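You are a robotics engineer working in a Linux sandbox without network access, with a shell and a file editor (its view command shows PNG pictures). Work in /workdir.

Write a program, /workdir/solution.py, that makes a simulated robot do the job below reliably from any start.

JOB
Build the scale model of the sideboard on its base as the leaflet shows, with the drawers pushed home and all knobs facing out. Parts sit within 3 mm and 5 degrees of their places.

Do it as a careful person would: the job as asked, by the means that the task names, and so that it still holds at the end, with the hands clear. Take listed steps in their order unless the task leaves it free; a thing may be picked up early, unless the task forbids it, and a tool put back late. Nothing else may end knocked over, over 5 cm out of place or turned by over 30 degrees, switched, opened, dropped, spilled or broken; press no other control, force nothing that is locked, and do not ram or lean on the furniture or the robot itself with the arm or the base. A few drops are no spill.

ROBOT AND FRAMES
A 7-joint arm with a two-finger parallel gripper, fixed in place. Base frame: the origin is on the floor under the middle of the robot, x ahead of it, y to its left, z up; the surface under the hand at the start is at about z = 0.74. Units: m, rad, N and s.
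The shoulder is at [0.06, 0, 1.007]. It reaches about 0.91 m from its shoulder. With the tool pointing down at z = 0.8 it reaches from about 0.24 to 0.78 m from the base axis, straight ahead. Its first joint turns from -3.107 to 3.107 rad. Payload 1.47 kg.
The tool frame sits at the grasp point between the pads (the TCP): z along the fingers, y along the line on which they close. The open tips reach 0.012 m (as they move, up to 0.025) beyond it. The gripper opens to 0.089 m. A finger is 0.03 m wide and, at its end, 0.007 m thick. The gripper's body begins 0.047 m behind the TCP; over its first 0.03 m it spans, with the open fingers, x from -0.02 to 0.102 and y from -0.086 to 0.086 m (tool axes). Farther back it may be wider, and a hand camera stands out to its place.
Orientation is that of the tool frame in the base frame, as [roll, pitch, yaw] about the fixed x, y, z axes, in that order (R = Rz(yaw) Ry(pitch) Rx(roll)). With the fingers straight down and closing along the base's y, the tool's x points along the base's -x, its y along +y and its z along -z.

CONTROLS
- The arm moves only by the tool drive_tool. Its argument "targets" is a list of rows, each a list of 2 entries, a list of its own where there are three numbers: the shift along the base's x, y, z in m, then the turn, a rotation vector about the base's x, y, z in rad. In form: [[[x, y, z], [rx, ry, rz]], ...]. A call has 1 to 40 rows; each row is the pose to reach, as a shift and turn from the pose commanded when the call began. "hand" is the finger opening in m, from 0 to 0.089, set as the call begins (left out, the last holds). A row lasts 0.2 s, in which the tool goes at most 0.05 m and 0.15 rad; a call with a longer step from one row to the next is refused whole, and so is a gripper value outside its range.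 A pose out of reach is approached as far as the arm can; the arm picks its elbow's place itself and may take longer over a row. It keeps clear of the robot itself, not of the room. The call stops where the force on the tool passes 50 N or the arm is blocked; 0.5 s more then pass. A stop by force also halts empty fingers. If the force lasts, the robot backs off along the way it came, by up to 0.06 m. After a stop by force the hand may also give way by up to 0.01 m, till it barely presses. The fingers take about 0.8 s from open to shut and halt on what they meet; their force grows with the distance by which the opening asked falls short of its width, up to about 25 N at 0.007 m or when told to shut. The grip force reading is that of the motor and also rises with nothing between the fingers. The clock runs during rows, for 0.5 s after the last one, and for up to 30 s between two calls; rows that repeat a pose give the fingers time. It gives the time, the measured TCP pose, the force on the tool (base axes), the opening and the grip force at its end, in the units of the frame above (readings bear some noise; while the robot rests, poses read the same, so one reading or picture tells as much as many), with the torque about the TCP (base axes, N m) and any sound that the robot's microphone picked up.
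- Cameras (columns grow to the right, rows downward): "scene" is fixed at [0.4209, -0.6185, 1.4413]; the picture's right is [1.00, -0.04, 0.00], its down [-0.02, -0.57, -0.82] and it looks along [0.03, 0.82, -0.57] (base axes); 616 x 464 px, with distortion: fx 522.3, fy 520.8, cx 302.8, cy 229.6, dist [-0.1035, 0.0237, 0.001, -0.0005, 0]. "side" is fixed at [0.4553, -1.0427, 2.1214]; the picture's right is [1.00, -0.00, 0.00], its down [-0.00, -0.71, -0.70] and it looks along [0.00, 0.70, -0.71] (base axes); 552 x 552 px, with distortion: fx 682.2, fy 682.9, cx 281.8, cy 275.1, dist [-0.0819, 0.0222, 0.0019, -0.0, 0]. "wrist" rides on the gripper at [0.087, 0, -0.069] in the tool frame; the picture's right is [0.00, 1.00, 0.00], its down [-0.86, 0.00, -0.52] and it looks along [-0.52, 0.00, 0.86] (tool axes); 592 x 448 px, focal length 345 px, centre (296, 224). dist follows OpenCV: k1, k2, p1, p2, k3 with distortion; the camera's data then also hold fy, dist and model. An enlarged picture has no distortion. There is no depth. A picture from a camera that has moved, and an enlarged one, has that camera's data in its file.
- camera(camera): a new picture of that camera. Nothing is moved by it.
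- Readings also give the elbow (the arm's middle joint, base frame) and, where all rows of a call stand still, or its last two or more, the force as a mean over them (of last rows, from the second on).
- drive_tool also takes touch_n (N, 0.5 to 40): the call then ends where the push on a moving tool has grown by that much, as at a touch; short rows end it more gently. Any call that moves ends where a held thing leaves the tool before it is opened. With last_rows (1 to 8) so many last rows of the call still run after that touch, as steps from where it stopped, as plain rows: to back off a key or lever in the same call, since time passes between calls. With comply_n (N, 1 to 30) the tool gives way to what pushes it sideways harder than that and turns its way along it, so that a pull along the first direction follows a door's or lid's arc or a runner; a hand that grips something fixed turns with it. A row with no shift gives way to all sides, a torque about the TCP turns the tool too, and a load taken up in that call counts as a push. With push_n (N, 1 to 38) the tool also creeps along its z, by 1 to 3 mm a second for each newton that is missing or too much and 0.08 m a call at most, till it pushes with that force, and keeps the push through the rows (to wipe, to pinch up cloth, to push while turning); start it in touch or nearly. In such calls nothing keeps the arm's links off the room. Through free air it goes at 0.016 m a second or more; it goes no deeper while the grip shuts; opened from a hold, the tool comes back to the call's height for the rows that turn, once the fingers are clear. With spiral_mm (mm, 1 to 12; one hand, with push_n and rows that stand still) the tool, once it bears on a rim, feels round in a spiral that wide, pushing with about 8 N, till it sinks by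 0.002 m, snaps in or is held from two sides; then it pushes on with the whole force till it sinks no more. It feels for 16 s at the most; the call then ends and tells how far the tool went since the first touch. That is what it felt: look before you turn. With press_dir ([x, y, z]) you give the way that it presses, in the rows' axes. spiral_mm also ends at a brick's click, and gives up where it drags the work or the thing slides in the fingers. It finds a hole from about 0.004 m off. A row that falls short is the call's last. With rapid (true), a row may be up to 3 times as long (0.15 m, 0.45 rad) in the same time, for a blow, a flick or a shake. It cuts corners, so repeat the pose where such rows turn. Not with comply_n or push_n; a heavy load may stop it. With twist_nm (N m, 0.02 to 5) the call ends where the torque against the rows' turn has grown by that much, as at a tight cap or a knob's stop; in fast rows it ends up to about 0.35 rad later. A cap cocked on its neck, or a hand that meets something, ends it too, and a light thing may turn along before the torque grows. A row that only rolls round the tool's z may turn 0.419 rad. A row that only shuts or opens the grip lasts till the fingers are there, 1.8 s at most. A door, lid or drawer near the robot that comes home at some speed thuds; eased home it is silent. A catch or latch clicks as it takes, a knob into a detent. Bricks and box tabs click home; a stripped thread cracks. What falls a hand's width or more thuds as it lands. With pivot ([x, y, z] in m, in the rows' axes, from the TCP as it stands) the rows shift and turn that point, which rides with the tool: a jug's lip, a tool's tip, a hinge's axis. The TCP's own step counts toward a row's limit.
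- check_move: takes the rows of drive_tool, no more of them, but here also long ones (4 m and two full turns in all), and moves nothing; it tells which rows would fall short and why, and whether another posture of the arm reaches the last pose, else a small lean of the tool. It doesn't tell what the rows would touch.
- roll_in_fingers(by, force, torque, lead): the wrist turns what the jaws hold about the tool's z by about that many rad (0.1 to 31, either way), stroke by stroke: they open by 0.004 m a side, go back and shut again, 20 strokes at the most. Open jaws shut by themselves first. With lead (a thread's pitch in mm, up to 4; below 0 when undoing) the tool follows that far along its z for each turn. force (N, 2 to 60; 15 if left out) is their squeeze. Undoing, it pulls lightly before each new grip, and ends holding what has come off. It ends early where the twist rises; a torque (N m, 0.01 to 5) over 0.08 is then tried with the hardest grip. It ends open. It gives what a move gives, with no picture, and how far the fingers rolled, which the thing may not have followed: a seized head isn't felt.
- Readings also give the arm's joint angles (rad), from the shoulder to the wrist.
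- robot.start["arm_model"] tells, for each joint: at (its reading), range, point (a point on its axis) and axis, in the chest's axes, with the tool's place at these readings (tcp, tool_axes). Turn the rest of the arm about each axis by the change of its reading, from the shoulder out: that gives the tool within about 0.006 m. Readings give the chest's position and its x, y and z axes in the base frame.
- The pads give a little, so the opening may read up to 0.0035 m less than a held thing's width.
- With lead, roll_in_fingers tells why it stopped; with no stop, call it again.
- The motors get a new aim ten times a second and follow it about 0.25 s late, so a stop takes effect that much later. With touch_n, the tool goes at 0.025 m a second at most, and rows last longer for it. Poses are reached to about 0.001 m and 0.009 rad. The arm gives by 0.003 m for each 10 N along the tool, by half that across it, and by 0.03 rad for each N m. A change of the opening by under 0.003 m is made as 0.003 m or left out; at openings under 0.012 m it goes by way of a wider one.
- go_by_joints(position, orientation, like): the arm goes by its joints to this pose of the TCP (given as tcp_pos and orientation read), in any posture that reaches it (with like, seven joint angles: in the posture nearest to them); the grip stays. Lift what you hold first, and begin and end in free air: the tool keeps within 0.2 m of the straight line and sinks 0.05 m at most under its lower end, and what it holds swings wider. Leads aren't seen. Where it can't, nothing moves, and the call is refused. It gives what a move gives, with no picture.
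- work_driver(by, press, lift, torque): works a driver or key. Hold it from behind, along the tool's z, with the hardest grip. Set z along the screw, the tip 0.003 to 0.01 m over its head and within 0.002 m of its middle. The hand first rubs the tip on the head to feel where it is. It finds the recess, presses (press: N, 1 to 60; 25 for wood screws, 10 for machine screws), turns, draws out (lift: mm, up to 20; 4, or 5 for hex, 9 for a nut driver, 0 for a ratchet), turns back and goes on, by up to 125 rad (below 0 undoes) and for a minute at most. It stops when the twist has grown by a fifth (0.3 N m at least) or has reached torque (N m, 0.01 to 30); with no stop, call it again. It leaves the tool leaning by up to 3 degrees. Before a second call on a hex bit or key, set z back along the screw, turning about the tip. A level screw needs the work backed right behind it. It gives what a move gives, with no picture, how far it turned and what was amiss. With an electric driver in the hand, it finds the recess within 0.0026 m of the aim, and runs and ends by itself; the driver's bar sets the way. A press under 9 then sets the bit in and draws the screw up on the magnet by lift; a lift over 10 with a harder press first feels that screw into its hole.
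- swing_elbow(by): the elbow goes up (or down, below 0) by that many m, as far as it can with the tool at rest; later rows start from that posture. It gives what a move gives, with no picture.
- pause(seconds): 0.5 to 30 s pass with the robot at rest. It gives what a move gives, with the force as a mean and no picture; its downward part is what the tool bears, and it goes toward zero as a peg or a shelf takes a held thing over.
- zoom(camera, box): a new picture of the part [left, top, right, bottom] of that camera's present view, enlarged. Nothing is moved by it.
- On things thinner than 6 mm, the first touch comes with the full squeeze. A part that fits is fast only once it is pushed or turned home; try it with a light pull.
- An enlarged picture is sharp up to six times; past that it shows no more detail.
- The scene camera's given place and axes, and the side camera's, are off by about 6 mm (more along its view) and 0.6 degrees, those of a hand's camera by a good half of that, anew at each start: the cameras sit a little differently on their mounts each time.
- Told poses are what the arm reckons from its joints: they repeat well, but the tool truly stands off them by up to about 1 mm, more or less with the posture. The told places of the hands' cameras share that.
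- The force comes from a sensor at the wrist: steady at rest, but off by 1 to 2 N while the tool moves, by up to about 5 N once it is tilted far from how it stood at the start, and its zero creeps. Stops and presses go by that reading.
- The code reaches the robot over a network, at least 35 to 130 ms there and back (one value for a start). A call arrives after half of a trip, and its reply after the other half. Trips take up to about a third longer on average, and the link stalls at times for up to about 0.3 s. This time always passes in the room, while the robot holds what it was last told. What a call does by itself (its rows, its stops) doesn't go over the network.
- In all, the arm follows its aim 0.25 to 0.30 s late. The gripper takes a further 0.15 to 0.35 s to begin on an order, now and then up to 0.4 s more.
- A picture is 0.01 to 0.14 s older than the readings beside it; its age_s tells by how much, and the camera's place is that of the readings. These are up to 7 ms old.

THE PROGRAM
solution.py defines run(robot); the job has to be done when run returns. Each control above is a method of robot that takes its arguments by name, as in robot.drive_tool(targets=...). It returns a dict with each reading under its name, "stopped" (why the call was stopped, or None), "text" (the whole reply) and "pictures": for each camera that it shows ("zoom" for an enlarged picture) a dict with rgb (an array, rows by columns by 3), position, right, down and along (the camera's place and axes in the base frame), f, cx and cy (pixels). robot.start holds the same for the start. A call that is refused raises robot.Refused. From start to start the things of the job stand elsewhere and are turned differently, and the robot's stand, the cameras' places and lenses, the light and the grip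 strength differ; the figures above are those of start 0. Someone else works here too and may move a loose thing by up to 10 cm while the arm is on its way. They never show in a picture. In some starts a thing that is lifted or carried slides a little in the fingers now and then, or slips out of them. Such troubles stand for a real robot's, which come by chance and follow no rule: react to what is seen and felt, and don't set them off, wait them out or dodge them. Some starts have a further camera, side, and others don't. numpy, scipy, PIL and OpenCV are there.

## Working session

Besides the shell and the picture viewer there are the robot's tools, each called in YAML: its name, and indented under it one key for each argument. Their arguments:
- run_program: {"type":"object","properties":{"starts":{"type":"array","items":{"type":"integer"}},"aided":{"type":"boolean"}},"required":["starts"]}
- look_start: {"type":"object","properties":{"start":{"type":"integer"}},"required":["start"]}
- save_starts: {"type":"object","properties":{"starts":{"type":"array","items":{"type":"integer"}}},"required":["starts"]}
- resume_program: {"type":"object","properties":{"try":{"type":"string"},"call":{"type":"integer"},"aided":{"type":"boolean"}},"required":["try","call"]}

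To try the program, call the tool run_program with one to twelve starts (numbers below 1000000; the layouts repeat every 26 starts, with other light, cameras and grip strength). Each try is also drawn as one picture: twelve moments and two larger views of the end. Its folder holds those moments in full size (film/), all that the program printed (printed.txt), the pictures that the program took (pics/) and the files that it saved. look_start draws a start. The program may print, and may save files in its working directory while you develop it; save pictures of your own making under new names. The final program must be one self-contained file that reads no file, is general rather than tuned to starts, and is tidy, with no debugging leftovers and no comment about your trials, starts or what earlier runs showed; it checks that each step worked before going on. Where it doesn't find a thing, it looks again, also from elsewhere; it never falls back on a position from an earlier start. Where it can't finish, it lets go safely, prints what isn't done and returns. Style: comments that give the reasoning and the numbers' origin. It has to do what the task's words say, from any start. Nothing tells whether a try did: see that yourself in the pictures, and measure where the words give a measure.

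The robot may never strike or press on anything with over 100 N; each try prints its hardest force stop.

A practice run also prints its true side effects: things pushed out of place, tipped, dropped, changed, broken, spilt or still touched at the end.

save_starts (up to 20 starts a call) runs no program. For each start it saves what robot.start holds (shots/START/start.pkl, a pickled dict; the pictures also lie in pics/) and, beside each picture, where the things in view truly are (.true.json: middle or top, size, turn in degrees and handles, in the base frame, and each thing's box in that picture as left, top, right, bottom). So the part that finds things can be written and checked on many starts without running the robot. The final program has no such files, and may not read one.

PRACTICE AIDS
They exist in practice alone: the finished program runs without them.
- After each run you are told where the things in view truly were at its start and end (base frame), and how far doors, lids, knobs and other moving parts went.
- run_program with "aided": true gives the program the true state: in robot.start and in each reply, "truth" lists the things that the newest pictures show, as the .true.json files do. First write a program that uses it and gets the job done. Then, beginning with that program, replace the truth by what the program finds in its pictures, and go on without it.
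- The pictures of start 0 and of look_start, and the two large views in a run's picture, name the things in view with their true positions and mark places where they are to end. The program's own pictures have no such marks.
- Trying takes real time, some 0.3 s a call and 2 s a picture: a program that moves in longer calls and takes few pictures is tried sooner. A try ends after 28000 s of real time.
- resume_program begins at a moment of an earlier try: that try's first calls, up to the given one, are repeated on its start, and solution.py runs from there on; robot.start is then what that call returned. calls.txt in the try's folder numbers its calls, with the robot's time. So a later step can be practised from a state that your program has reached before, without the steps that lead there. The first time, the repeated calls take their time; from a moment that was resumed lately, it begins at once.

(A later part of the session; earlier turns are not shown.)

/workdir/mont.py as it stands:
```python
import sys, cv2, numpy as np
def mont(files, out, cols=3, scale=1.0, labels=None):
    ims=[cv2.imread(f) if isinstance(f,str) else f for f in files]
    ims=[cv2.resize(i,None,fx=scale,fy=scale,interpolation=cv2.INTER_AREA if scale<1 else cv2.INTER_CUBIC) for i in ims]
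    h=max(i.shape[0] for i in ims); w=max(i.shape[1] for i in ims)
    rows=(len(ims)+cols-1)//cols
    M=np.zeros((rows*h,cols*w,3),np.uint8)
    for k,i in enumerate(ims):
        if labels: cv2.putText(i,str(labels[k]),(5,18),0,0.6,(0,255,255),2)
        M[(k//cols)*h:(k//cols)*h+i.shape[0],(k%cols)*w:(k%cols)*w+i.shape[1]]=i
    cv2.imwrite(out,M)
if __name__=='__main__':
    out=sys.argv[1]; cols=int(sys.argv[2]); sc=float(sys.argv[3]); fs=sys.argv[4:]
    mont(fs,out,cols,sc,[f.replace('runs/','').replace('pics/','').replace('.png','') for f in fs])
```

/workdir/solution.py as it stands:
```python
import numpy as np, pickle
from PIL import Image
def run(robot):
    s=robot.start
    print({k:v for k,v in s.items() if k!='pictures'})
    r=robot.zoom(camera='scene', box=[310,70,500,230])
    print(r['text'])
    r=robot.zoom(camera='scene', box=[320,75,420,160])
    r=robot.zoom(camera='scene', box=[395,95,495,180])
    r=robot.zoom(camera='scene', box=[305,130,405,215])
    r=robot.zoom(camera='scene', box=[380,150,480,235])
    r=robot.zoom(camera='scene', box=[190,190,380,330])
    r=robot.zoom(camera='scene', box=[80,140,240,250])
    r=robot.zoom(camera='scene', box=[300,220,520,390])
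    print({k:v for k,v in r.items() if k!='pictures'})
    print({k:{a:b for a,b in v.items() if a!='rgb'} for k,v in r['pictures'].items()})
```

View /workdir/v/a.png

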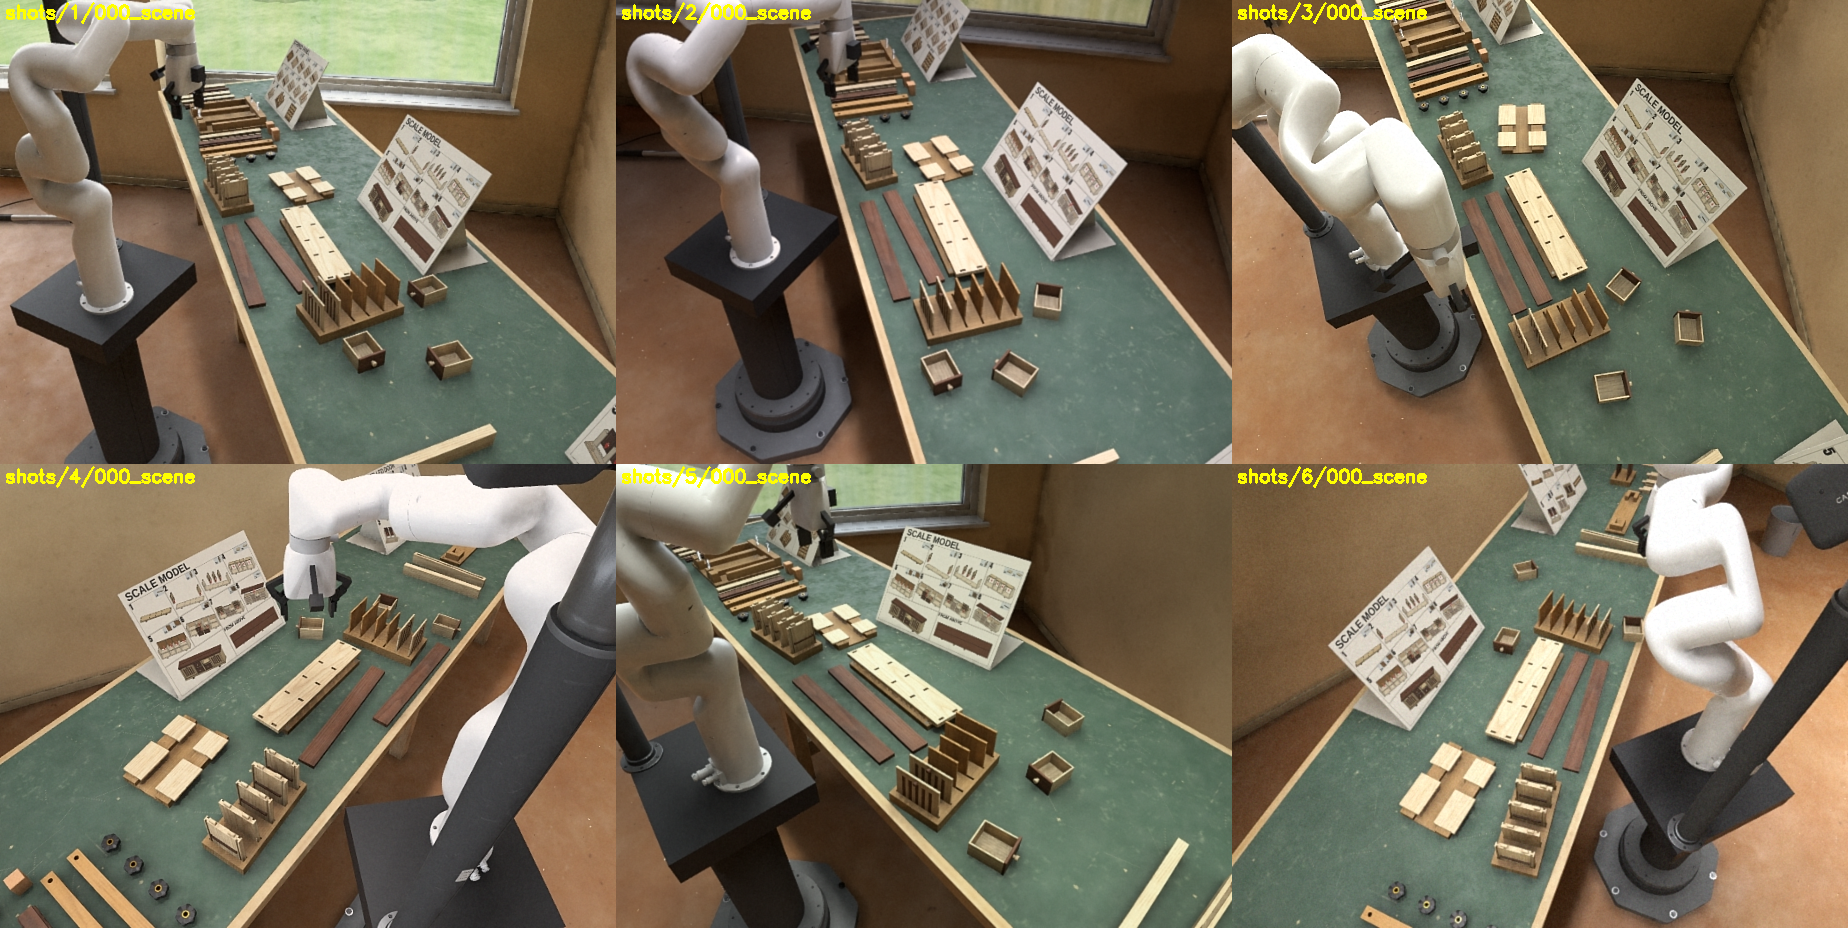

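View /workdir/v/b.png

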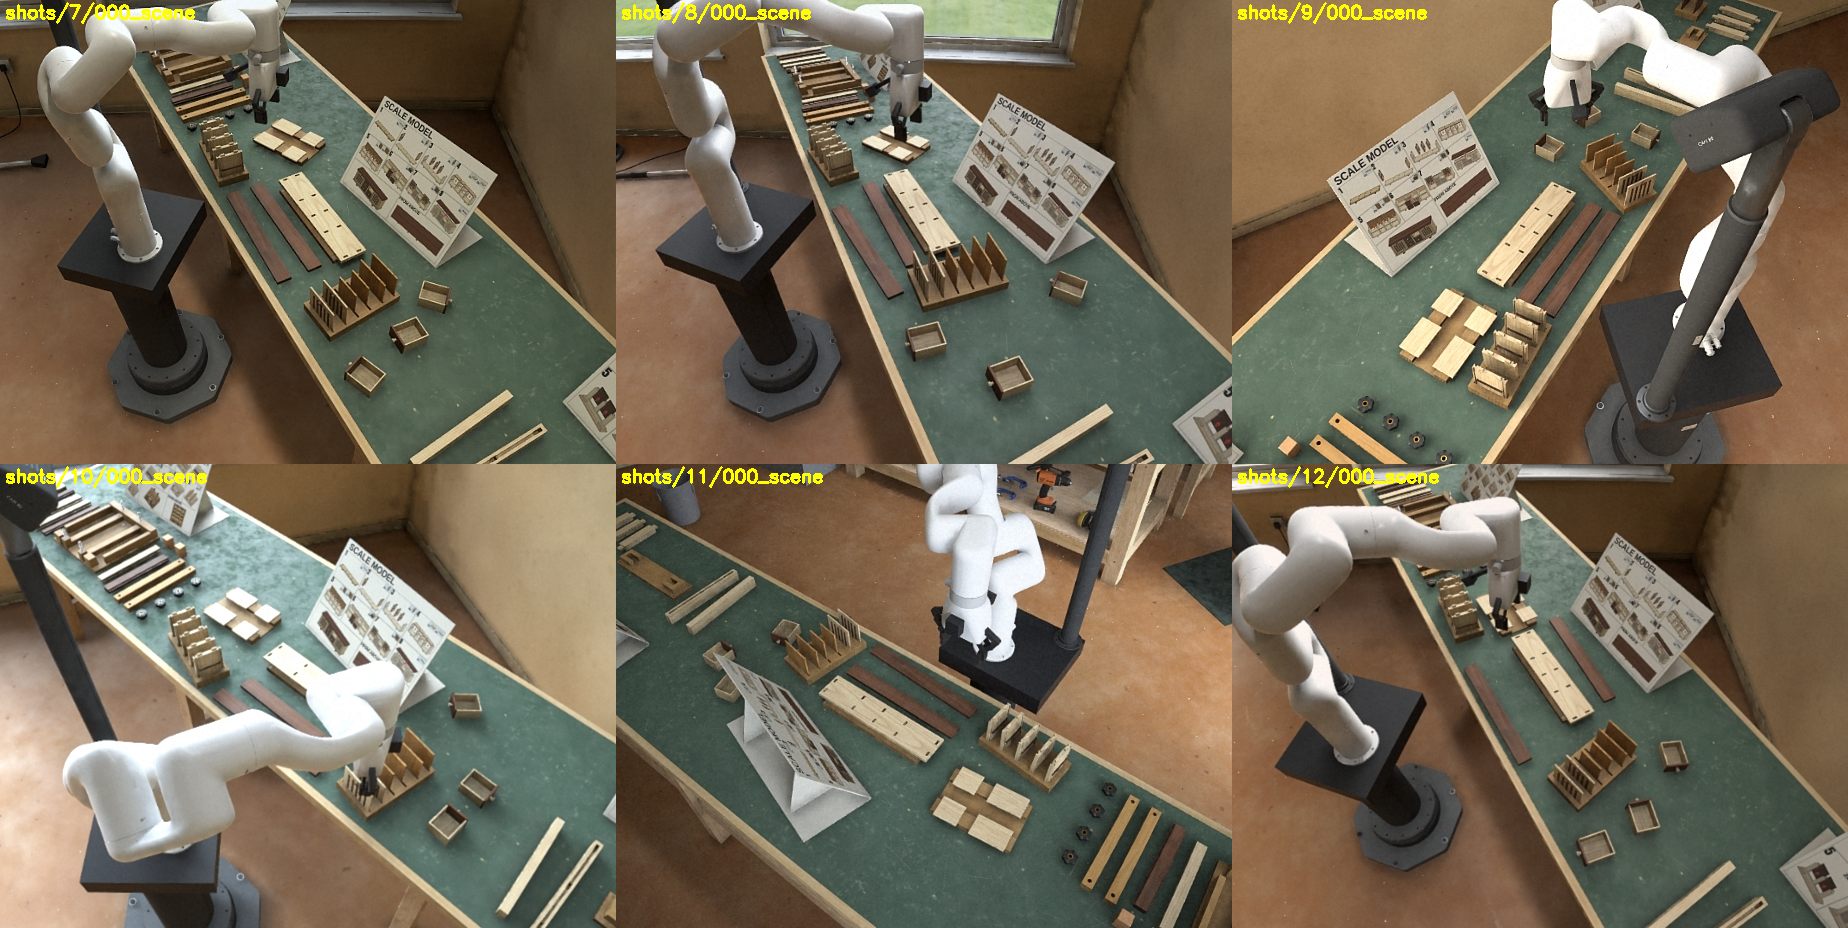

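```bash
cd /workdir; python3 - <<'EOF'
import pickle,json
for s in range(13):
    T={}
    for c in ['scene','wrist','side']:
        t=json.load(open(f'/workdir/shots/{s}/pics/000_{c}.true.json'))
        for x in t['things']: T[(x['name'],tuple(x['centre']))]=x
    print('start',s,len(T))
    for key in ['end','divider','shelf','backboard','drawer']:
        print('  ',key,' '.join(f"{x['name'][0] if key in('shelf','backboard') else ''}({x['centre'][0]:.3f},{x['centre'][1]:.3f},{x['yaw']:.0f},{x['tilt']})" for x in T.values() if key in x['name']))
EOF
```

```text
start 0 16
   end (-0.001,0.512,-50,3) (0.059,0.441,130,3)
   divider (-0.030,0.547,-50,0) (0.029,0.476,-50,0) (0.089,0.406,-50,0)
   shelf w(0.105,0.662,-65,0) n(0.151,0.563,-65,0) n(0.238,0.603,-65,0) w(0.192,0.702,-65,0)
   backboard w(0.622,0.127,-47,0) n(0.566,0.076,-47,0) n(0.594,0.101,-47,0) w(0.650,0.153,-47,0)
   drawer (0.705,-0.038,-101,0) (0.824,0.173,14,0) (0.609,0.307,51,0)
start 1 16
   end (0.015,0.581,-41,3) (0.085,0.520,139,3)
   divider (-0.020,0.611,-41,0) (0.050,0.550,-41,0) (0.119,0.490,-41,0)
   shelf w(0.156,0.706,-39,0) n(0.241,0.638,-39,0) n(0.301,0.713,-39,0) w(0.216,0.781,-39,0)
   backboard w(0.637,0.251,-37,0) n(0.591,0.190,-37,0) n(0.614,0.220,-37,0) w(0.659,0.281,-37,0)
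   drawer (0.684,0.084,51,0) (0.740,0.340,-37,0) (0.844,0.137,-44,0)
start 2 16
   end (0.070,0.483,-36,3) (0.145,0.428,144,3)
   divider (0.034,0.510,-36,0) (0.108,0.456,-36,0) (0.182,0.401,-36,0)
   shelf w(0.210,0.569,-36,0) n(0.298,0.505,-36,0) n(0.355,0.582,-36,0) w(0.267,0.647,-36,0)
   backboard w(0.655,0.113,-45,0) n(0.602,0.060,-45,0) n(0.628,0.087,-45,0) w(0.682,0.140,-45,0)
   drawer (0.642,-0.103,52,0) (0.763,0.189,-164,0) (0.766,-0.031,-100,0)
start 3 16
   end (0.366,0.269,-88,3) (0.369,0.176,92,3)
   divider (0.365,0.314,-88,0) (0.367,0.222,-88,0) (0.370,0.130,-88,0)
   shelf w(0.554,0.325,-113,0) n(0.511,0.225,-113,0) n(0.600,0.188,-113,0) w(0.642,0.288,-113,0)
   backboard w(0.448,-0.390,-90,0) n(0.372,-0.390,-90,0) n(0.410,-0.390,-90,0) w(0.486,-0.391,-90,0)
   drawer (0.590,-0.358,113,0) (0.442,-0.566,73,0) (0.678,-0.521,150,0)
start 4 16
   end (0.127,0.430,-40,3) (0.198,0.370,140,3)
   divider (0.092,0.459,-40,0) (0.163,0.400,-40,0) (0.233,0.341,-40,0)
   shelf w(0.263,0.561,-38,0) n(0.349,0.494,-38,0) n(0.408,0.570,-38,0) w(0.323,0.637,-38,0)
   backboard w(0.723,0.036,-42,0) n(0.672,-0.021,-42,0) n(0.698,0.007,-42,0) w(0.748,0.064,-42,0)
   drawer (0.845,-0.051,55,0) (0.713,-0.213,-38,0) (0.755,0.207,167,0)
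start 5 16
   end (0.352,0.428,-82,3) (0.365,0.336,98,3)
   divider (0.346,0.473,-82,0) (0.359,0.382,-82,0) (0.371,0.291,-82,0)
   shelf w(0.480,0.398,-93,0) n(0.475,0.290,-93,0) n(0.571,0.285,-93,0) w(0.575,0.394,-93,0)
   backboard w(0.425,-0.283,-79,0) n(0.351,-0.298,-79,0) n(0.388,-0.291,-79,0) w(0.463,-0.276,-79,0)
   drawer (0.530,-0.424,-94,0) (0.694,-0.338,175,0) (0.324,-0.470,15,0)
start 6 16
   end (0.023,0.517,-38,3) (0.096,0.460,142,3)
   divider (-0.013,0.545,-38,0) (0.059,0.488,-38,0) (0.131,0.431,-38,0)
   shelf w(0.145,0.632,-50,0) n(0.216,0.548,-50,0) n(0.289,0.610,-50,0) w(0.219,0.694,-50,0)
   backboard w(0.619,0.160,-49,0) n(0.562,0.109,-49,0) n(0.590,0.134,-49,0) w(0.647,0.185,-49,0)
   drawer (0.904,0.144,-4,0) (0.501,-0.045,61,0) (0.601,0.334,-132,0)
start 7 16
   end (0.121,0.438,-50,3) (0.181,0.367,130,3)
   divider (0.092,0.473,-50,0) (0.151,0.402,-50,0) (0.210,0.332,-50,0)
   shelf w(0.268,0.524,-22,0) n(0.369,0.484,-22,0) n(0.405,0.572,-22,0) w(0.304,0.613,-22,0)
   backboard w(0.712,0.015,-41,0) n(0.663,-0.042,-41,0) n(0.687,-0.013,-41,0) w(0.737,0.044,-41,0)
   drawer (0.744,-0.220,-116,0) (0.824,-0.090,-50,0) (0.879,0.041,85,0)
start 8 16
   end (0.089,0.427,-39,3) (0.162,0.369,141,3)
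   divider (0.054,0.455,-39,0) (0.126,0.398,-39,0) (0.197,0.340,-39,0)
   shelf w(0.218,0.552,-17,0) n(0.322,0.520,-17,0) n(0.349,0.612,-17,0) w(0.245,0.644,-17,0)
   backboard w(0.711,0.104,-50,0) n(0.653,0.055,-50,0) n(0.682,0.079,-50,0) w(0.740,0.129,-50,0)
   drawer (0.838,-0.148,-49,0) (0.654,-0.128,-53,0) (0.919,0.130,-98,0)
start 9 16
   end (0.036,0.490,-39,3) (0.108,0.431,141,3)
   divider (0.001,0.519,-39,0) (0.072,0.461,-39,0) (0.143,0.402,-39,0)
   shelf w(0.097,0.589,-43,0) n(0.177,0.514,-43,0) n(0.243,0.584,-43,0) w(0.163,0.659,-43,0)
   backboard w(0.608,0.067,-71,0) n(0.536,0.043,-71,0) n(0.572,0.055,-71,0) w(0.644,0.079,-71,0)
   drawer (0.706,-0.098,-48,0) (0.724,0.215,132,0) (0.842,0.064,-154,0)
start 10 16
   end (0.043,0.585,-61,3) (0.088,0.504,119,3)
   divider (0.021,0.625,-61,0) (0.065,0.545,-61,0) (0.110,0.464,-61,0)
   shelf w(0.118,0.705,-41,0) n(0.200,0.633,-41,0) n(0.263,0.705,-41,0) w(0.181,0.777,-41,0)
   backboard w(0.613,0.155,-56,0) n(0.550,0.112,-56,0) n(0.582,0.133,-56,0) w(0.644,0.176,-56,0)
   drawer (0.698,-0.002,132,0) (0.790,0.084,44,0) (0.801,0.342,-92,0)
start 11 16
   end (0.351,0.313,-96,3) (0.342,0.221,84,3)
   divider (0.356,0.359,-96,0) (0.346,0.267,-96,0) (0.337,0.176,-96,0)
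   shelf w(0.492,0.306,-84,0) n(0.503,0.197,-84,0) n(0.599,0.207,-84,0) w(0.588,0.315,-84,0)
   backboard w(0.446,-0.392,-100,0) n(0.371,-0.379,-100,0) n(0.409,-0.385,-100,0) w(0.483,-0.399,-100,0)
   drawer (0.586,-0.625,-90,0) (0.411,-0.530,103,0) (0.645,-0.507,-78,0)
start 12 16
   end (0.122,0.581,-50,3) (0.182,0.510,130,3)
   divider (0.093,0.616,-50,0) (0.152,0.545,-50,0) (0.211,0.475,-50,0)
   shelf w(0.231,0.617,-45,0) n(0.308,0.540,-45,0) n(0.376,0.607,-45,0) w(0.299,0.684,-45,0)
   backboard w(0.738,0.161,-33,0) n(0.696,0.098,-33,0) n(0.717,0.130,-33,0) w(0.759,0.193,-33,0)
   drawer (0.749,-0.089,-56,0) (0.849,0.022,-153,0) (0.911,0.199,22,0)
```

```bash
mkdir -p /workdir/dev; cd /workdir/dev; cat > xlib.py <<'EOF'
import numpy as np, pickle, time
from scipy.spatial.transform import Rotation as Rot
def unit(v):
    v=np.asarray(v,float); return v/np.linalg.norm(v)
def Rz(a): return Rot.from_rotvec([0,0,a]).as_matrix()
CAM_P=np.array([0.087,0,-0.069])
CAM_R=np.array([[0,1,0],[-0.8553,0,-0.5182],[-0.5182,0,0.8553]]).T   # columns right, down, along
def down_R(yaw):
    """fingers down; tool x along yaw"""
    x=np.array([np.cos(yaw),np.sin(yaw),0]); z=np.array([0,0,-1.]); return np.c_[x,np.cross(z,x),z]
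def view_pose(target,dist,az,tilt):
    """camera looks at target, from direction az (where the camera stands), tilt from the vertical (neg: other way)"""
    R=down_R(az)@Rot.from_rotvec([0,-(tilt-np.arcsin(0.5182)),0]).as_matrix()
    al=R@CAM_R[:,2]
    c=np.asarray(target)-dist*al
    return c-R@CAM_P,R
class Arm:
    def __init__(s,robot):
        s.r=robot; s.take(robot.start); s.p=s.mp.copy(); s.R=s.mR.copy(); s.log=[]
    def take(s,o):
        s.o=o; s.mp=np.array(o['tcp_pos']); s.mR=Rot.from_euler('xyz',o['orientation']).as_matrix(); s.q=np.array(o['joint angles'])
    def go(s,p,R=None,step=0.045,hold=1,**kw):
        p=np.asarray(p,float); R=s.R if R is None else R
        d=p-s.p; w=Rot.from_matrix(R@s.R.T).as_rotvec()
        n=max(1,int(np.ceil(max(np.linalg.norm(d)/step,np.linalg.norm(w)/0.14))))
        rows=[[list(d*k/n),list(w*k/n)] for k in range(1,n+1)]
        rows+=[rows[-1]]*hold
        t=time.time()
        o=s.r.drive_tool(targets=rows[:40],**kw); s.take(o)
        if o['stopped']: s.p=s.mp.copy(); s.R=s.mR.copy(); print('STOP',o['stopped'])
        else: s.p=p; s.R=R
        e=s.mp-p
        print('go',np.round(p,4),'err',np.round(e*1000,1),'rot',np.round(Rot.from_matrix(s.mR@R.T).as_rotvec()*1000,1),'q',s.q,'F',o['contact_force'],'w',o['gripper_width'],'t',o['time_s'],list(o.get('pictures',{})),round(time.time()-t,1))
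        return o
    def snap(s,name,box=None):
        o=s.r.camera(camera='wrist') if box is None else s.r.zoom(camera='wrist',box=box)
        pic=list(o['pictures'].values())[0]
        s.log.append((name,pic,s.mp.copy(),s.mR.copy(),s.q.copy()))
        return pic
    def save(s):
        pickle.dump(s.log,open('log.pkl','wb'))
EOF
cat > e1.py <<'EOF'
def run(robot):
    a=Arm(robot)
    D=np.radians
    # walls rack
    c=np.array([0.029,0.476,0.80])
    def see(name,t,d,az,tilt,zooms=()):
        p,R=view_pose(t,d,D(az),D(tilt))
        hi=max(p[2],a.p[2],0.97)
        a.go([a.p[0],a.p[1],hi]) if hi>a.p[2]+0.001 else None
        a.go([p[0],p[1],hi],R)
        o=a.go(p,R,hold=2)
        a.snap(name)
        for z in zooms: a.snap(name+'z',z)
        return o
    o=see('rack_top',[0.029,0.476,0.85],0.25,220,0,[[148,112,444,336]])
    print(o['text'])
    see('base',[0.38,0.33,0.77],0.35,225,0,[[148,112,444,336]])
    see('base2',[0.38,0.33,0.77],0.3,225,60,[[148,112,444,336]])
    see('leaf',[0.52,0.50,0.86],0.35,225,60,[[148,112,444,336]])
    a.save()
EOF
cat xlib.py e1.py > ../solution.py
```

```text
(no output)
```

run_program:
  starts: [0]

```text
start 0: the program ran to its end; ended at 19 s after 18 calls; force stops 0; side effects: none; picture: runs/003_start0/film.png
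truly, at the start (base frame, m): model end middle [-0.001, 0.512, 0.8], turned -50.0 degrees; model divider middle [-0.03, 0.547, 0.8], turned -50.0 degrees; model divider middle [0.029, 0.476, 0.8], turned -50.0 degrees; model divider middle [0.089, 0.406, 0.8], turned -50.0 degrees; model end middle [0.059, 0.441, 0.8], turned 130.0 degrees; wide model shelf middle [0.105, 0.662, 0.761], turned -65.0 degrees; wide model backboard middle [0.622, 0.127, 0.793], turned -47.0 degrees; narrow model shelf middle [0.151, 0.563, 0.761], turned -65.0 degrees; narrow model backboard middle [0.566, 0.076, 0.793], turned -47.0 degrees; narrow model shelf middle [0.238, 0.603, 0.761], turned -65.0 degrees; narrow model backboard middle [0.594, 0.101, 0.793], turned -47.0 degrees; wide model shelf middle [0.192, 0.702, 0.761], turned -65.0 degrees; wide model backboard middle [0.65, 0.153, 0.793], turned -47.0 degrees; model drawer middle [0.705, -0.038, 0.76], turned -101.0 degrees; model drawer middle [0.824, 0.173, 0.76], turned 14.0 degrees; model drawer middle [0.609, 0.307, 0.76], turned 51.0 degrees
truly, at the end (base frame, m): model end middle [-0.001, 0.512, 0.8], turned -50.0 degrees; model divider middle [-0.03, 0.547, 0.8], turned -50.0 degrees; model divider middle [0.029, 0.476, 0.8], turned -50.0 degrees; model divider middle [0.089, 0.406, 0.8], turned -50.0 degrees; model end middle [0.059, 0.441, 0.8], turned 130.0 degrees; wide model shelf middle [0.105, 0.662, 0.761], turned -65.0 degrees; wide model backboard middle [0.622, 0.127, 0.793], turned -47.0 degrees; narrow model shelf middle [0.151, 0.563, 0.761], turned -65.0 degrees; narrow model backboard middle [0.566, 0.076, 0.793], turned -47.0 degrees; narrow model shelf middle [0.238, 0.603, 0.761],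 turned -65.0 degrees; narrow model backboard middle [0.594, 0.101, 0.793], turned -47.0 degrees; wide model shelf middle [0.192, 0.702, 0.761], turned -65.0 degrees; wide model backboard middle [0.65, 0.153, 0.793], turned -47.0 degrees; model drawer middle [0.705, -0.038, 0.76], turned -101.0 degrees; model drawer middle [0.824, 0.173, 0.76], turned 14.0 degrees; model drawer middle [0.609, 0.307, 0.76], turned 51.0 degrees
go [0.0586 0.5008 1.023 ] err [ 0.1 -0.1 -0.2] rot [-1.8  2.7 -0.8] q [ 1.314  0.436  0.11   1.325  0.316  1.798 -2.41 ] F [-0.1, 0.2, -0.1] w 0.0888 t 2.2 [] 0.5
go [0.0586 0.5008 0.9959] err [-0.1 -0.1 -0.2] rot [-1.8  2.7 -0.8] q [ 1.312  0.436  0.115  1.398  0.311  1.724 -2.431] F [0.3, 0.4, 0.1] w 0.0888 t 3.4 [] 0.3
time_s: 3.4
tcp_pos: [0.0585, 0.5007, 0.9957]
orientation: [-3.142, -0.548, -2.444]
contact_force: [0.3, 0.4, 0.1]
mean force: [0.15, 0.77, -0.22]
moment: [-0.03, 0.01, 0.0]
gripper_width: 0.0888
grip_force: 0.0
joint angles: [1.312, 0.436, 0.115, 1.398, 0.311, 1.724, -2.431]
elbow: [0.098, 0.1671, 1.2501]
joints allow a turn about the tool's z of: [5.76, -0.698]
chest position: [-0.0001, 0.0, 1.0069]
chest axes: [[1.0, 0.0, 0.0], [0.0, 1.0, 0.0], [0.0, 0.0, 1.0]]
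go [0.0586 0.5008 1.0159] err [-0.  -0.3 -0.2] rot [-1.8  2.7 -0.8] q [ 1.306  0.435  0.122  1.347  0.311  1.775 -2.412] F [0.1, 0.5, -0.2] w 0.0888 t 4.6 [] 0.3
go [0.4073 0.3573 1.0159] err [ 0.2 -0.2  0.1] rot [ 2.7  1.6 -1.7] q [ 0.661  0.634  0.23   1.019 -0.091  2.044 -3.06 ] F [-0.3, 0.7, -0.1] w 0.0888 t 7.3 [] 0.6
go [0.4073 0.3573 1.0159] err [ 0.1 -0.2  0.2] rot [ 3.4  0.9 -1.7] q [ 0.661  0.632  0.229  1.021 -0.089  2.044 -3.06 ] F [-0.4, 0.7, -0.2] w 0.0888 t 8.5 [] 0.4
go [0.2737 0.2237 1.0159] err [-0.3  0.3  0.1] rot [-1.3 -0.7 -2.6] q [-1.309  1.396  2.505  2.758 -1.004  1.363 -2.306] F [0.8, 0.5, -0.4] w 0.0888 t 12.2 [] 0.8
go [0.2737 0.2237 0.9014] err [ 0.  -0.5  0.1] rot [-0.8  1.3 -3.6] q [-1.866  0.993  2.468  3.053 -0.988  0.63  -2.475] F [0.4, 0.2, -0.1] w 0.0888 t 14.3 [] 0.5
go [0.2737 0.2237 1.0164] err [-0.2 -0.1  0.1] rot [ 0.  -0.8 -2.1] q [-1.723  1.166  2.679  2.803 -0.689  1.037 -2.569] F [0.5, 0.4, -0.4] w 0.0888 t 15.8 [] 0.3
go [0.3831 0.3631 1.0164] err [ 0.4 -0.4  0.6] rot [-2.   0.  -2.6] q [-1.4    0.431  2.314  2.356 -0.618  0.654 -2.627] F [0.6, -0.1, -0.2] w 0.0888 t 17.4 [] 0.4
go [0.3831 0.3631 1.0164] err [ 0.3 -0.4  0.5] rot [-1.4  0.7 -4.1] q [-1.4    0.431  2.314  2.358 -0.618  0.653 -2.625] F [0.5, -0.1, -0.2] w 0.0888 t 18.6 [] 0.3
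```

```bash
cd /workdir; ls runs; ls runs/003*/ runs/003*/pics; cat runs/003*/printed.txt; cat runs/003*/calls.txt | head -30
```

```text
002_start0
003_start0
runs/003_start0/:
calls.txt
film
film.png
log.pkl
pics
printed.txt
solution.py

runs/003_start0/pics:
000_scene.json
000_scene.png
000_side.json
000_side.png
000_wrist.json
000_wrist.png
003_wrist.json
003_wrist.png
004_zoom.json
004_zoom.png
009_wrist.json
009_wrist.png
010_zoom.json
010_zoom.png
014_wrist.json
014_wrist.png
015_zoom.json
015_zoom.png
019_wrist.json
019_wrist.png
020_zoom.json
020_zoom.png
go [0.0586 0.5008 1.023 ] err [ 0.1 -0.1 -0.2] rot [-1.8  2.7 -0.8] q [ 1.314  0.436  0.11   1.325  0.316  1.798 -2.41 ] F [-0.1, 0.2, -0.1] w 0.0888 t 2.2 [] 0.5
go [0.0586 0.5008 0.9959] err [-0.1 -0.1 -0.2] rot [-1.8  2.7 -0.8] q [ 1.312  0.436  0.115  1.398  0.311  1.724 -2.431] F [0.3, 0.4, 0.1] w 0.0888 t 3.4 [] 0.3
time_s: 3.4
tcp_pos: [0.0585, 0.5007, 0.9957]
orientation: [-3.142, -0.548, -2.444]
contact_force: [0.3, 0.4, 0.1]
mean force: [0.15, 0.77, -0.22]
moment: [-0.03, 0.01, 0.0]
gripper_width: 0.0888
grip_force: 0.0
joint angles: [1.312, 0.436, 0.115, 1.398, 0.311, 1.724, -2.431]
elbow: [0.098, 0.1671, 1.2501]
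joints allow a turn about the tool's z of: [5.76, -0.698]
chest position: [-0.0001, 0.0, 1.0069]
chest axes: [[1.0, 0.0, 0.0], [0.0, 1.0, 0.0], [0.0, 0.0, 1.0]]
go [0.0586 0.5008 1.0159] err [-0.  -0.3 -0.2] rot [-1.8  2.7 -0.8] q [ 1.306  0.435  0.122  1.347  0.311  1.775 -2.412] F [0.1, 0.5, -0.2] w 0.0888 t 4.6 [] 0.3
go [0.4073 0.3573 1.0159] err [ 0.2 -0.2  0.1] rot [ 2.7  1.6 -1.7] q [ 0.661  0.634  0.23   1.019 -0.091  2.044 -3.06 ] F [-0.3, 0.7, -0.1] w 0.0888 t 7.3 [] 0.6
go [0.4073 0.3573 1.0159] err [ 0.1 -0.2  0.2] rot [ 3.4  0.9 -1.7] q [ 0.661  0.632  0.229  1.021 -0.089  2.044 -3.06 ] F [-0.4, 0.7, -0.2] w 0.0888 t 8.5 [] 0.4
go [0.2737 0.2237 1.0159] err [-0.3  0.3  0.1] rot [-1.3 -0.7 -2.6] q [-1.309  1.396  2.505  2.758 -1.004  1.363 -2.306] F [0.8, 0.5, -0.4] w 0.0888 t 12.2 [] 0.8
go [0.2737 0.2237 0.9014] err [ 0.  -0.5  0.1] rot [-0.8  1.3 -3.6] q [-1.866  0.993  2.468  3.053 -0.988  0.63  -2.475] F [0.4, 0.2, -0.1] w 0.0888 t 14.3 [] 0.5
go [0.2737 0.2237 1.0164] err [-0.2 -0.1  0.1] rot [ 0.  -0.8 -2.1] q [-1.723  1.166  2.679  2.803 -0.689  1.037 -2.569] F [0.5, 0.4, -0.4] w 0.0888 t 15.8 [] 0.3
go [0.3831 0.3631 1.0164] err [ 0.4 -0.4  0.6] rot [-2.   0.  -2.6] q [-1.4    0.431  2.314  2.356 -0.618  0.654 -2.627] F [0.6, -0.1, -0.2] w 0.0888 t 17.4 [] 0.4
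go [0.3831 0.3631 1.0164] err [ 0.3 -0.4  0.5] rot [-1.4  0.7 -4.1] q [-1.4    0.431  2.314  2.358 -0.618  0.653 -2.625] F [0.5, -0.1, -0.2] w 0.0888 t 18.6 [] 0.3
1 2.2 s drive_tool
2 3.4 s drive_tool
3 3.5 s camera
4 3.5 s zoom
5 4.6 s drive_tool
6 7.3 s drive_tool
7 8.5 s drive_tool
8 8.6 s camera
9 8.6 s zoom
10 12.2 s drive_tool
11 14.3 s drive_tool
12 14.3 s camera
13 14.4 s zoom
14 15.8 s drive_tool
15 17.4 s drive_tool
16 18.6 s drive_tool
17 18.6 s camera
18 18.7 s zoom
```

```bash
cd /workdir; python3 mont.py v/a.png 3 1 runs/003*/pics/{003,004,009,010,014,015,019,020}*.png
```

```text
(no output)
```

View /workdir/v/a.png

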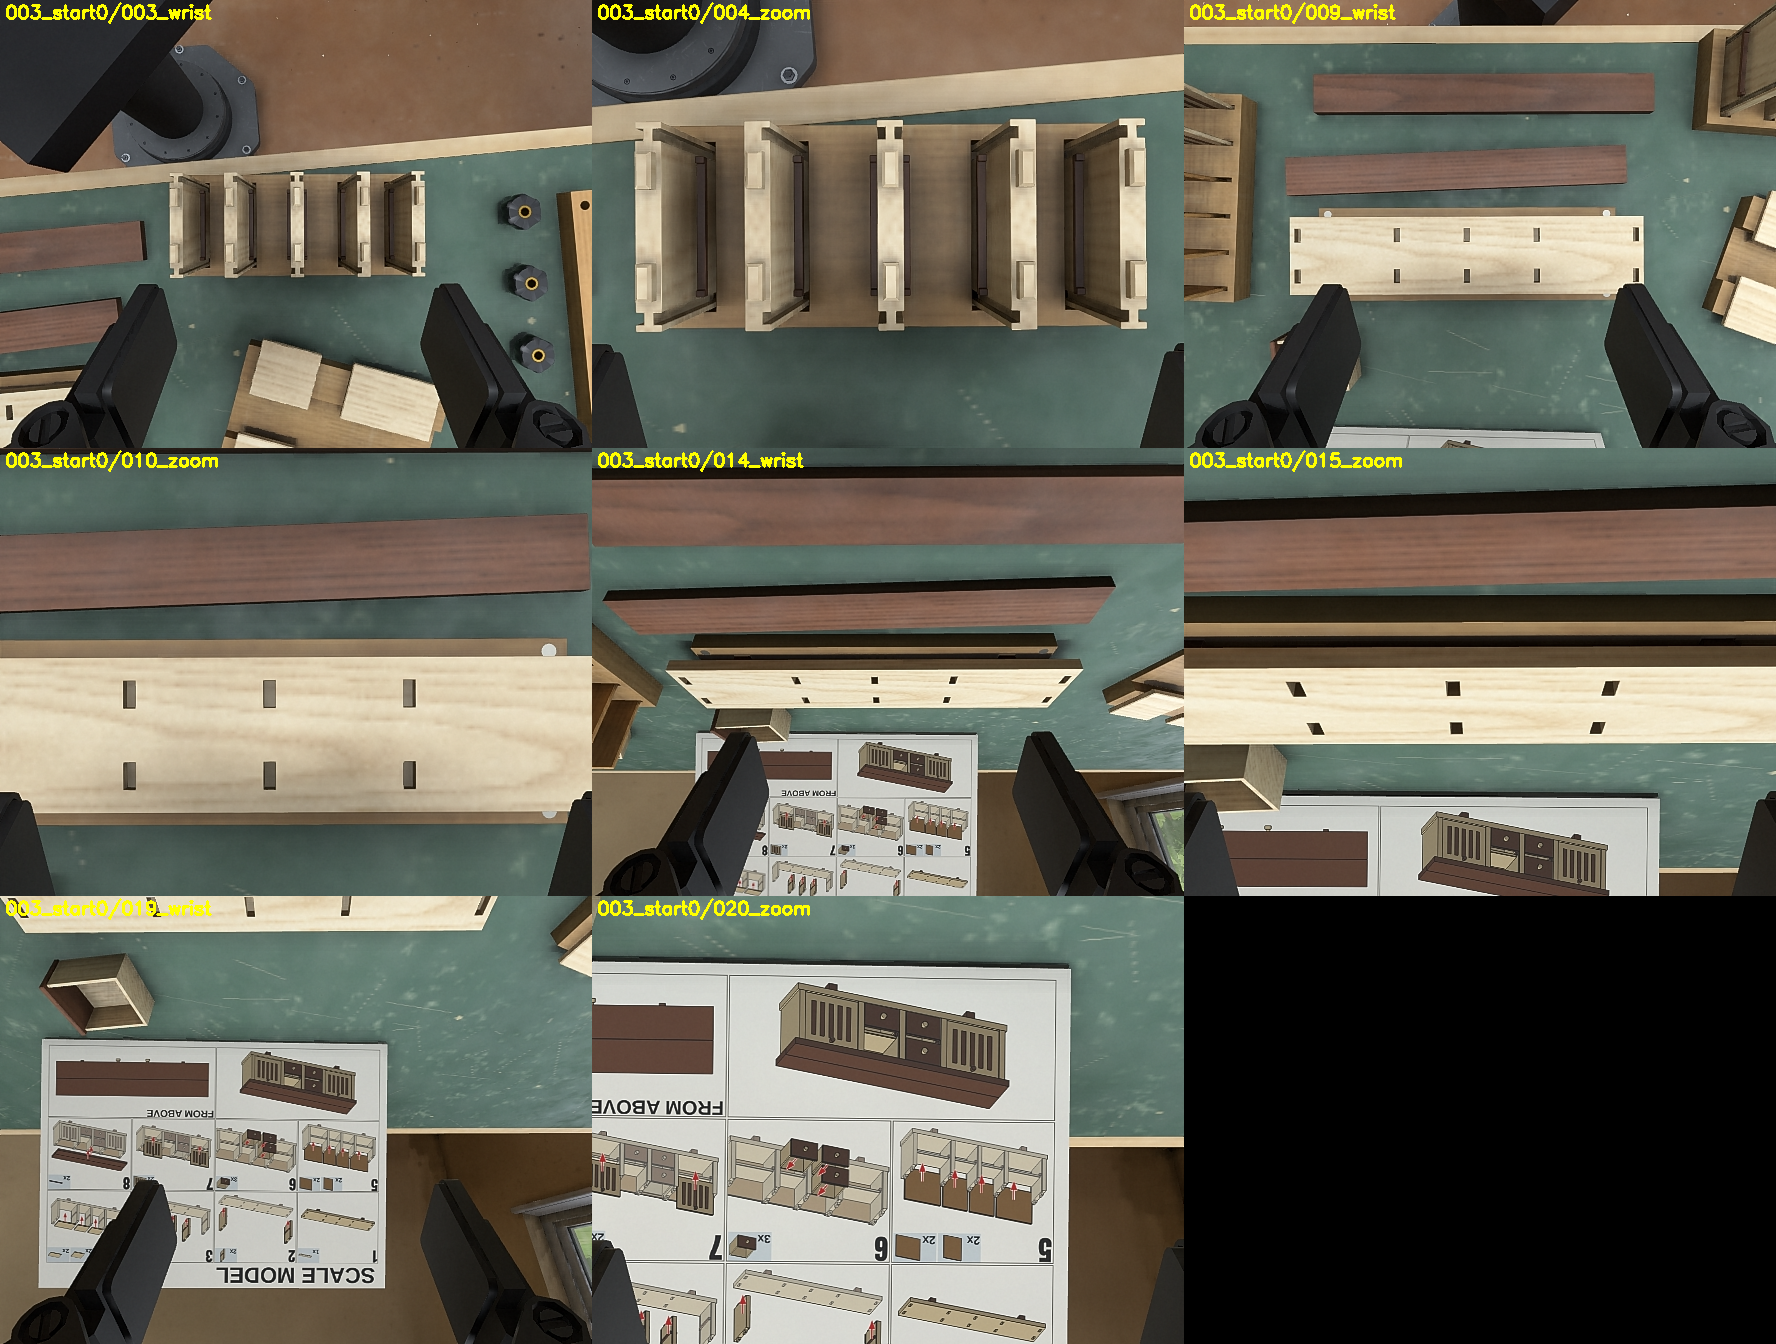

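```bash
cd /workdir/dev; cat >> xlib.py <<'EOF'
class Kin:
    def __init__(s,start):
        m=start['arm_model']; c=np.array(start['chest position']); A=np.array(start['chest axes']).T
        s.at=np.array(m['at']); s.rng=np.array(m['range'])
        s.pt=np.array(m['point'])@A.T+c; s.ax=np.array([unit(a) for a in m['axis']])@A.T
        s.tcp=A@np.array(m['tcp'])+c; s.R=Rot.from_matrix(A@np.array(m['tool_axes']).T).as_matrix()
    def fk(s,q):
        R=np.eye(3); t=np.zeros(3); P=[];X=[]
        Rs=Rot.from_rotvec(s.ax*(q-s.at)[:,None]).as_matrix()
        for i in range(7):
            P.append(R@s.pt[i]+t); X.append(R@s.ax[i])
            t=t+R@(s.pt[i]-Rs[i]@s.pt[i]); R=R@Rs[i]
        return R@s.tcp+t,R@s.R,np.array(P),np.array(X)
    def ik(s,p,R,q,fix=2):
        q=np.array(q,float); free=[i for i in range(7) if i!=fix]
        for it in range(60):
            pp,RR,P,X=s.fk(q)
            e=np.r_[p-pp,0.3*Rot.from_matrix(R@RR.T).as_rotvec()]
            if np.linalg.norm(e)<1e-5: return q
            J=np.r_[np.cross(X,pp-P).T,0.3*X.T][:,free]
            d=J.T@np.linalg.solve(J@J.T+1e-4*np.eye(6),e)
            q[free]+=d*min(1,0.5/np.abs(d).max())
        return None
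    def posture(s,p,R):
        best=None
        for q3 in [0,.25,-.25,.5,-.5,.8,-.8]:
            w=p-0.25*R[:,2]; az=np.arctan2(w[1],w[0]-0.06)
            yaw=np.arctan2(R[1,1],R[0,1])+np.pi/2
            q=s.ik(p,R,[az,0.1,q3,1.5,0,1.3,az-yaw])
            if q is None: continue
            q=(q+np.pi)%(2*np.pi)-np.pi
            m=np.min(np.minimum(q-s.rng[:,0],s.rng[:,1]-q))
            if m>0.1: return q
            if best is None or m>best[0]: best=(m,q)
        return None if best is None else best[1]
def joints(a,p,R):
    q=a.k.posture(np.asarray(p),R)
    t=time.time()
    o=a.r.go_by_joints(position=list(map(float,p)),orientation=list(map(float,Rot.from_matrix(R).as_euler('xyz'))),like=list(map(float,q)))
    a.take(o); a.p=np.array(p,float); a.R=R
    print('joints',np.round(p,4),'err',np.round((a.mp-p)*1000,1),'rot',np.round(Rot.from_matrix(a.mR@R.T).as_rotvec()*1000,1),'want',np.round(q,2),'q',a.q,'t',o['time_s'],o['stopped'],round(time.time()-t,1))
    return o
D=np.radians
def zb(k,cx=296,cy=224): return [cx-296/k,cy-224/k,cx+296/k,cy+224/k]
def see(a,name,t,d,az,tilt,zooms=(),wide=True,hi=0.99):
    p,R=view_pose(t,d,D(az),D(tilt))
    hi=max(p[2],hi)
    if a.p[2]<hi-0.02: a.go([a.p[0],a.p[1],hi])
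    try: joints(a,[p[0],p[1],hi],R)
    except Exception as e: print('FAILED',name,e); return
    if hi>p[2]: a.go(p,R,hold=2)
    if wide: a.snap(name)
    for z in zooms: a.snap(name+'z',z)
EOF
cat > e1.py <<'EOF'
def run(robot):
    a=Arm(robot); a.k=Kin(robot.start)
    see(a,'leaf',[0.56,0.46,0.86],0.35,225,60,[zb(4,296+i*100,224+j*85) for j in (-1,0,1) for i in (-1.3,-.43,.43,1.3)])
    B=np.array([0.38,0.33,0.776])
    for az,t in [(45,0),(135,0),(-45,0),(200,0),(45,30),(135,30),(-45,30),(250,30)]:
        see(a,'base',B,0.3,az,t,[zb(2)])
    a.save()
EOF
cat xlib.py e1.py > ../solution.py
```

```text
(no output)
```

run_program:
  starts: [0]

```text
start 0: the program ran to its end; ended at 52 s after 49 calls; force stops 0; side effects: none; picture: runs/004_start0/film.png
truly, at the start (base frame, m): model end middle [-0.001, 0.512, 0.8], turned -50.0 degrees; model divider middle [-0.03, 0.547, 0.8], turned -50.0 degrees; model divider middle [0.029, 0.476, 0.8], turned -50.0 degrees; model divider middle [0.089, 0.406, 0.8], turned -50.0 degrees; model end middle [0.059, 0.441, 0.8], turned 130.0 degrees; wide model shelf middle [0.105, 0.662, 0.761], turned -65.0 degrees; wide model backboard middle [0.622, 0.127, 0.793], turned -47.0 degrees; narrow model shelf middle [0.151, 0.563, 0.761], turned -65.0 degrees; narrow model backboard middle [0.566, 0.076, 0.793], turned -47.0 degrees; narrow model shelf middle [0.238, 0.603, 0.761], turned -65.0 degrees; narrow model backboard middle [0.594, 0.101, 0.793], turned -47.0 degrees; wide model shelf middle [0.192, 0.702, 0.761], turned -65.0 degrees; wide model backboard middle [0.65, 0.153, 0.793], turned -47.0 degrees; model drawer middle [0.705, -0.038, 0.76], turned -101.0 degrees; model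 drawer middle [0.824, 0.173, 0.76], turned 14.0 degrees; model drawer middle [0.609, 0.307, 0.76], turned 51.0 degrees
truly, at the end (base frame, m): model end middle [-0.001, 0.512, 0.8], turned -50.0 degrees; model divider middle [-0.03, 0.547, 0.8], turned -50.0 degrees; model divider middle [0.029, 0.476, 0.8], turned -50.0 degrees; model divider middle [0.089, 0.406, 0.8], turned -50.0 degrees; model end middle [0.059, 0.441, 0.8], turned 130.0 degrees; wide model shelf middle [0.105, 0.662, 0.761], turned -65.0 degrees; wide model backboard middle [0.622, 0.127, 0.793], turned -47.0 degrees; narrow model shelf middle [0.151, 0.563, 0.761], turned -65.0 degrees; narrow model backboard middle [0.566, 0.076, 0.793], turned -47.0 degrees; narrow model shelf middle [0.238, 0.603, 0.761], turned -65.0 degrees; narrow model backboard middle [0.594, 0.101, 0.793], turned -47.0 degrees; wide model shelf middle [0.192, 0.702, 0.761], turned -65.0 degrees; wide model backboard middle [0.65, 0.153, 0.793], turned -47.0 degrees; model drawer middle [0.705, -0.038, 0.76], turned -101.0 degrees; model drawer middle [0.824, 0.173, 0.76], turned 14.0 degrees; model drawer middle [0.609, 0.307, 0.76], turned 51.0 degrees
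0.52  1.37  2.08] q [ 0.979  0.079  0.157  1.929 -0.531  1.372  2.087] t 21.9 None 1.2
go [0.3527 0.3573 0.9719] err [ 0.  -0.3 -0.1] rot [-3.   2.6  3. ] q [ 0.976  0.094  0.157  1.96  -0.539  1.332  2.11 ] F [0.2, -0.2, 0.0] w 0.0888 t 23.1 [] 0.5
joints [0.4163 0.3432 0.99  ] err [ 0.5  0.2 -0.3] rot [ 0.9 -1.5 -2.7] want [ 0.68  0.54  0.    1.23  0.18  1.89 -2.8 ] q [ 0.609  0.545  0.096  1.23   0.14   1.88  -2.775] t 29.5 None 1.2
go [0.4163 0.3432 0.9719] err [-0.2 -0.   0.2] rot [-1.4 -0.2 -2.6] q [ 0.644  0.543  0.047  1.281  0.155  1.833 -2.796] F [0.4, 0.3, -0.2] w 0.0888 t 30.8 [] 0.4
joints [0.4256 0.3756 0.99  ] err [ 0.  -0.3 -0.2] rot [-0.4  2.6 -0.4] want [ 0.8   0.15  0.    1.8  -0.    1.17  0.01] q [ 0.824  0.15  -0.028  1.796  0.005  1.175  0.01 ] t 34.8 None 0.8
go [0.4256 0.3756 0.965 ] err [-0.2 -0.5 -0.1] rot [-0.4  2.6 -0.4] q [ 0.82   0.166 -0.024  1.848  0.005  1.108  0.009] F [0.5, 0.1, -0.3] w 0.0888 t 36.0 [] 0.4
go [0.4256 0.3756 0.99  ] err [ 0.2 -0.1  0.5] rot [ 1.   1.2 -0.4] q [ 0.819  0.152 -0.021  1.794  0.005  1.176  0.01 ] F [0.4, 0.4, -0.3] w 0.0888 t 37.1 [] 0.3
joints [0.3344 0.3756 0.99  ] err [-0.1  0.  -0.3] rot [-0.4 -2.6  2.8] want [ 0.93 -0.03  0.    2.01  0.02  1.16 -1.44] q [ 0.82  -0.033  0.11   2.014  0.024  1.155 -1.438] t 39.5 None 0.6
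go [0.3344 0.3756 0.965 ] err [-0.3 -0.6  0.2] rot [-0.4 -2.6  1.8] q [ 0.817 -0.016  0.113  2.065  0.023  1.087 -1.436] F [0.3, 0.4, -0.3] w 0.0888 t 40.8 [] 0.3
go [0.3344 0.3756 0.99  ] err [0.4 0.3 0.4] rot [-0.4 -2.6  1.8] q [ 0.815 -0.031  0.115  2.011  0.024  1.159 -1.436] F [0.3, 0.2, -0.6] w 0.0888 t 41.9 [] 0.2
joints [0.4256 0.2844 0.99  ] err [-0.1 -0.1  0. ] rot [ 0.5 -0.3  1.4] want [ 0.67 -0.04  0.    2.02 -0.02  1.16  1.47] q [ 0.597 -0.038  0.073  2.019 -0.019  1.159  1.463] t 45.9 None 1.0
go [0.4256 0.2844 0.965 ] err [ 0.2  0.1 -0.1] rot [ 1.9 -1.7  0.5] q [ 0.595 -0.019  0.075  2.07  -0.021  1.087  1.464] F [0.3, 0.2, -0.2] w 0.0888 t 47.1 [] 0.5
go [0.4256 0.2844 0.99  ] err [-0.2 -0.3 -0.3] rot [ 1.9 -1.7  0.5] q [ 0.592 -0.04   0.077  2.021 -0.019  1.155  1.461] F [0.1, 0.3, -0.5] w 0.0888 t 48.2 [] 0.3
joints [0.3579 0.2694 0.99  ] err [-0.3 -0.  -0.2] rot [ 0.8 -4.1 -0.1] want [ 0.74 -0.23  0.    2.21 -0.01  1.18  2.66] q [ 0.674 -0.23   0.061  2.213  0.003  1.173  2.653] t 50.4 None 0.6
go [0.3579 0.2694 0.965 ] err [-0.3 -0.3 -0.1] rot [ 1.5 -2.2  1.9] q [ 0.67  -0.209  0.066  2.267  0.003  1.1    2.651] F [0.1, 0.6, 0.3] w 0.0888 t 51.6 [] 0.3
```

```bash
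cd /workdir; python3 - <<'EOF'
import pickle,cv2,numpy as np
from mont import mont
L=pickle.load(open('runs/004_start0/log.pkl','rb'))
print([(i,l[0]) for i,l in enumerate(L)])
ims=[np.ascontiguousarray(l[1]['rgb'][::-1,::-1,::-1]) for l in L[1:13]][::-1]
mont(ims[:8],'v/a.png',4,0.85)
mont(ims[4:],'v/b.png',4,0.85)
print({k:v for k,v in L[1][1].items() if k!='rgb'})
print({k:v for k,v in L[0][1].items() if k!='rgb'})
EOF
```

```text
[(0, 'leaf'), (1, 'leafz'), (2, 'leafz'), (3, 'leafz'), (4, 'leafz'), (5, 'leafz'), (6, 'leafz'), (7, 'leafz'), (8, 'leafz'), (9, 'leafz'), (10, 'leafz'), (11, 'leafz'), (12, 'leafz'), (13, 'base'), (14, 'basez'), (15, 'base'), (16, 'basez'), (17, 'base'), (18, 'basez'), (19, 'base'), (20, 'basez'), (21, 'base'), (22, 'basez'), (23, 'base'), (24, 'basez'), (25, 'base'), (26, 'basez'), (27, 'base'), (28, 'basez')]
{'position': array([0.3462, 0.2449, 1.0355]), 'right': array([-0.7062,  0.708 , -0.0031]), 'down': array([0.3535, 0.3564, 0.8648]), 'along': array([ 0.6134,  0.6097, -0.502 ]), 'f': 1379.1, 'cx': 816.0, 'cy': 564.0, 'age_s': 0.015}
{'position': array([0.3462, 0.2449, 1.0354]), 'right': array([-0.7063,  0.7079, -0.0029]), 'down': array([0.3536, 0.3564, 0.8648]), 'along': array([ 0.6133,  0.6098, -0.502 ]), 'f': 344.8, 'cx': 296.0, 'cy': 224.0, 'age_s': 0.032}
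```

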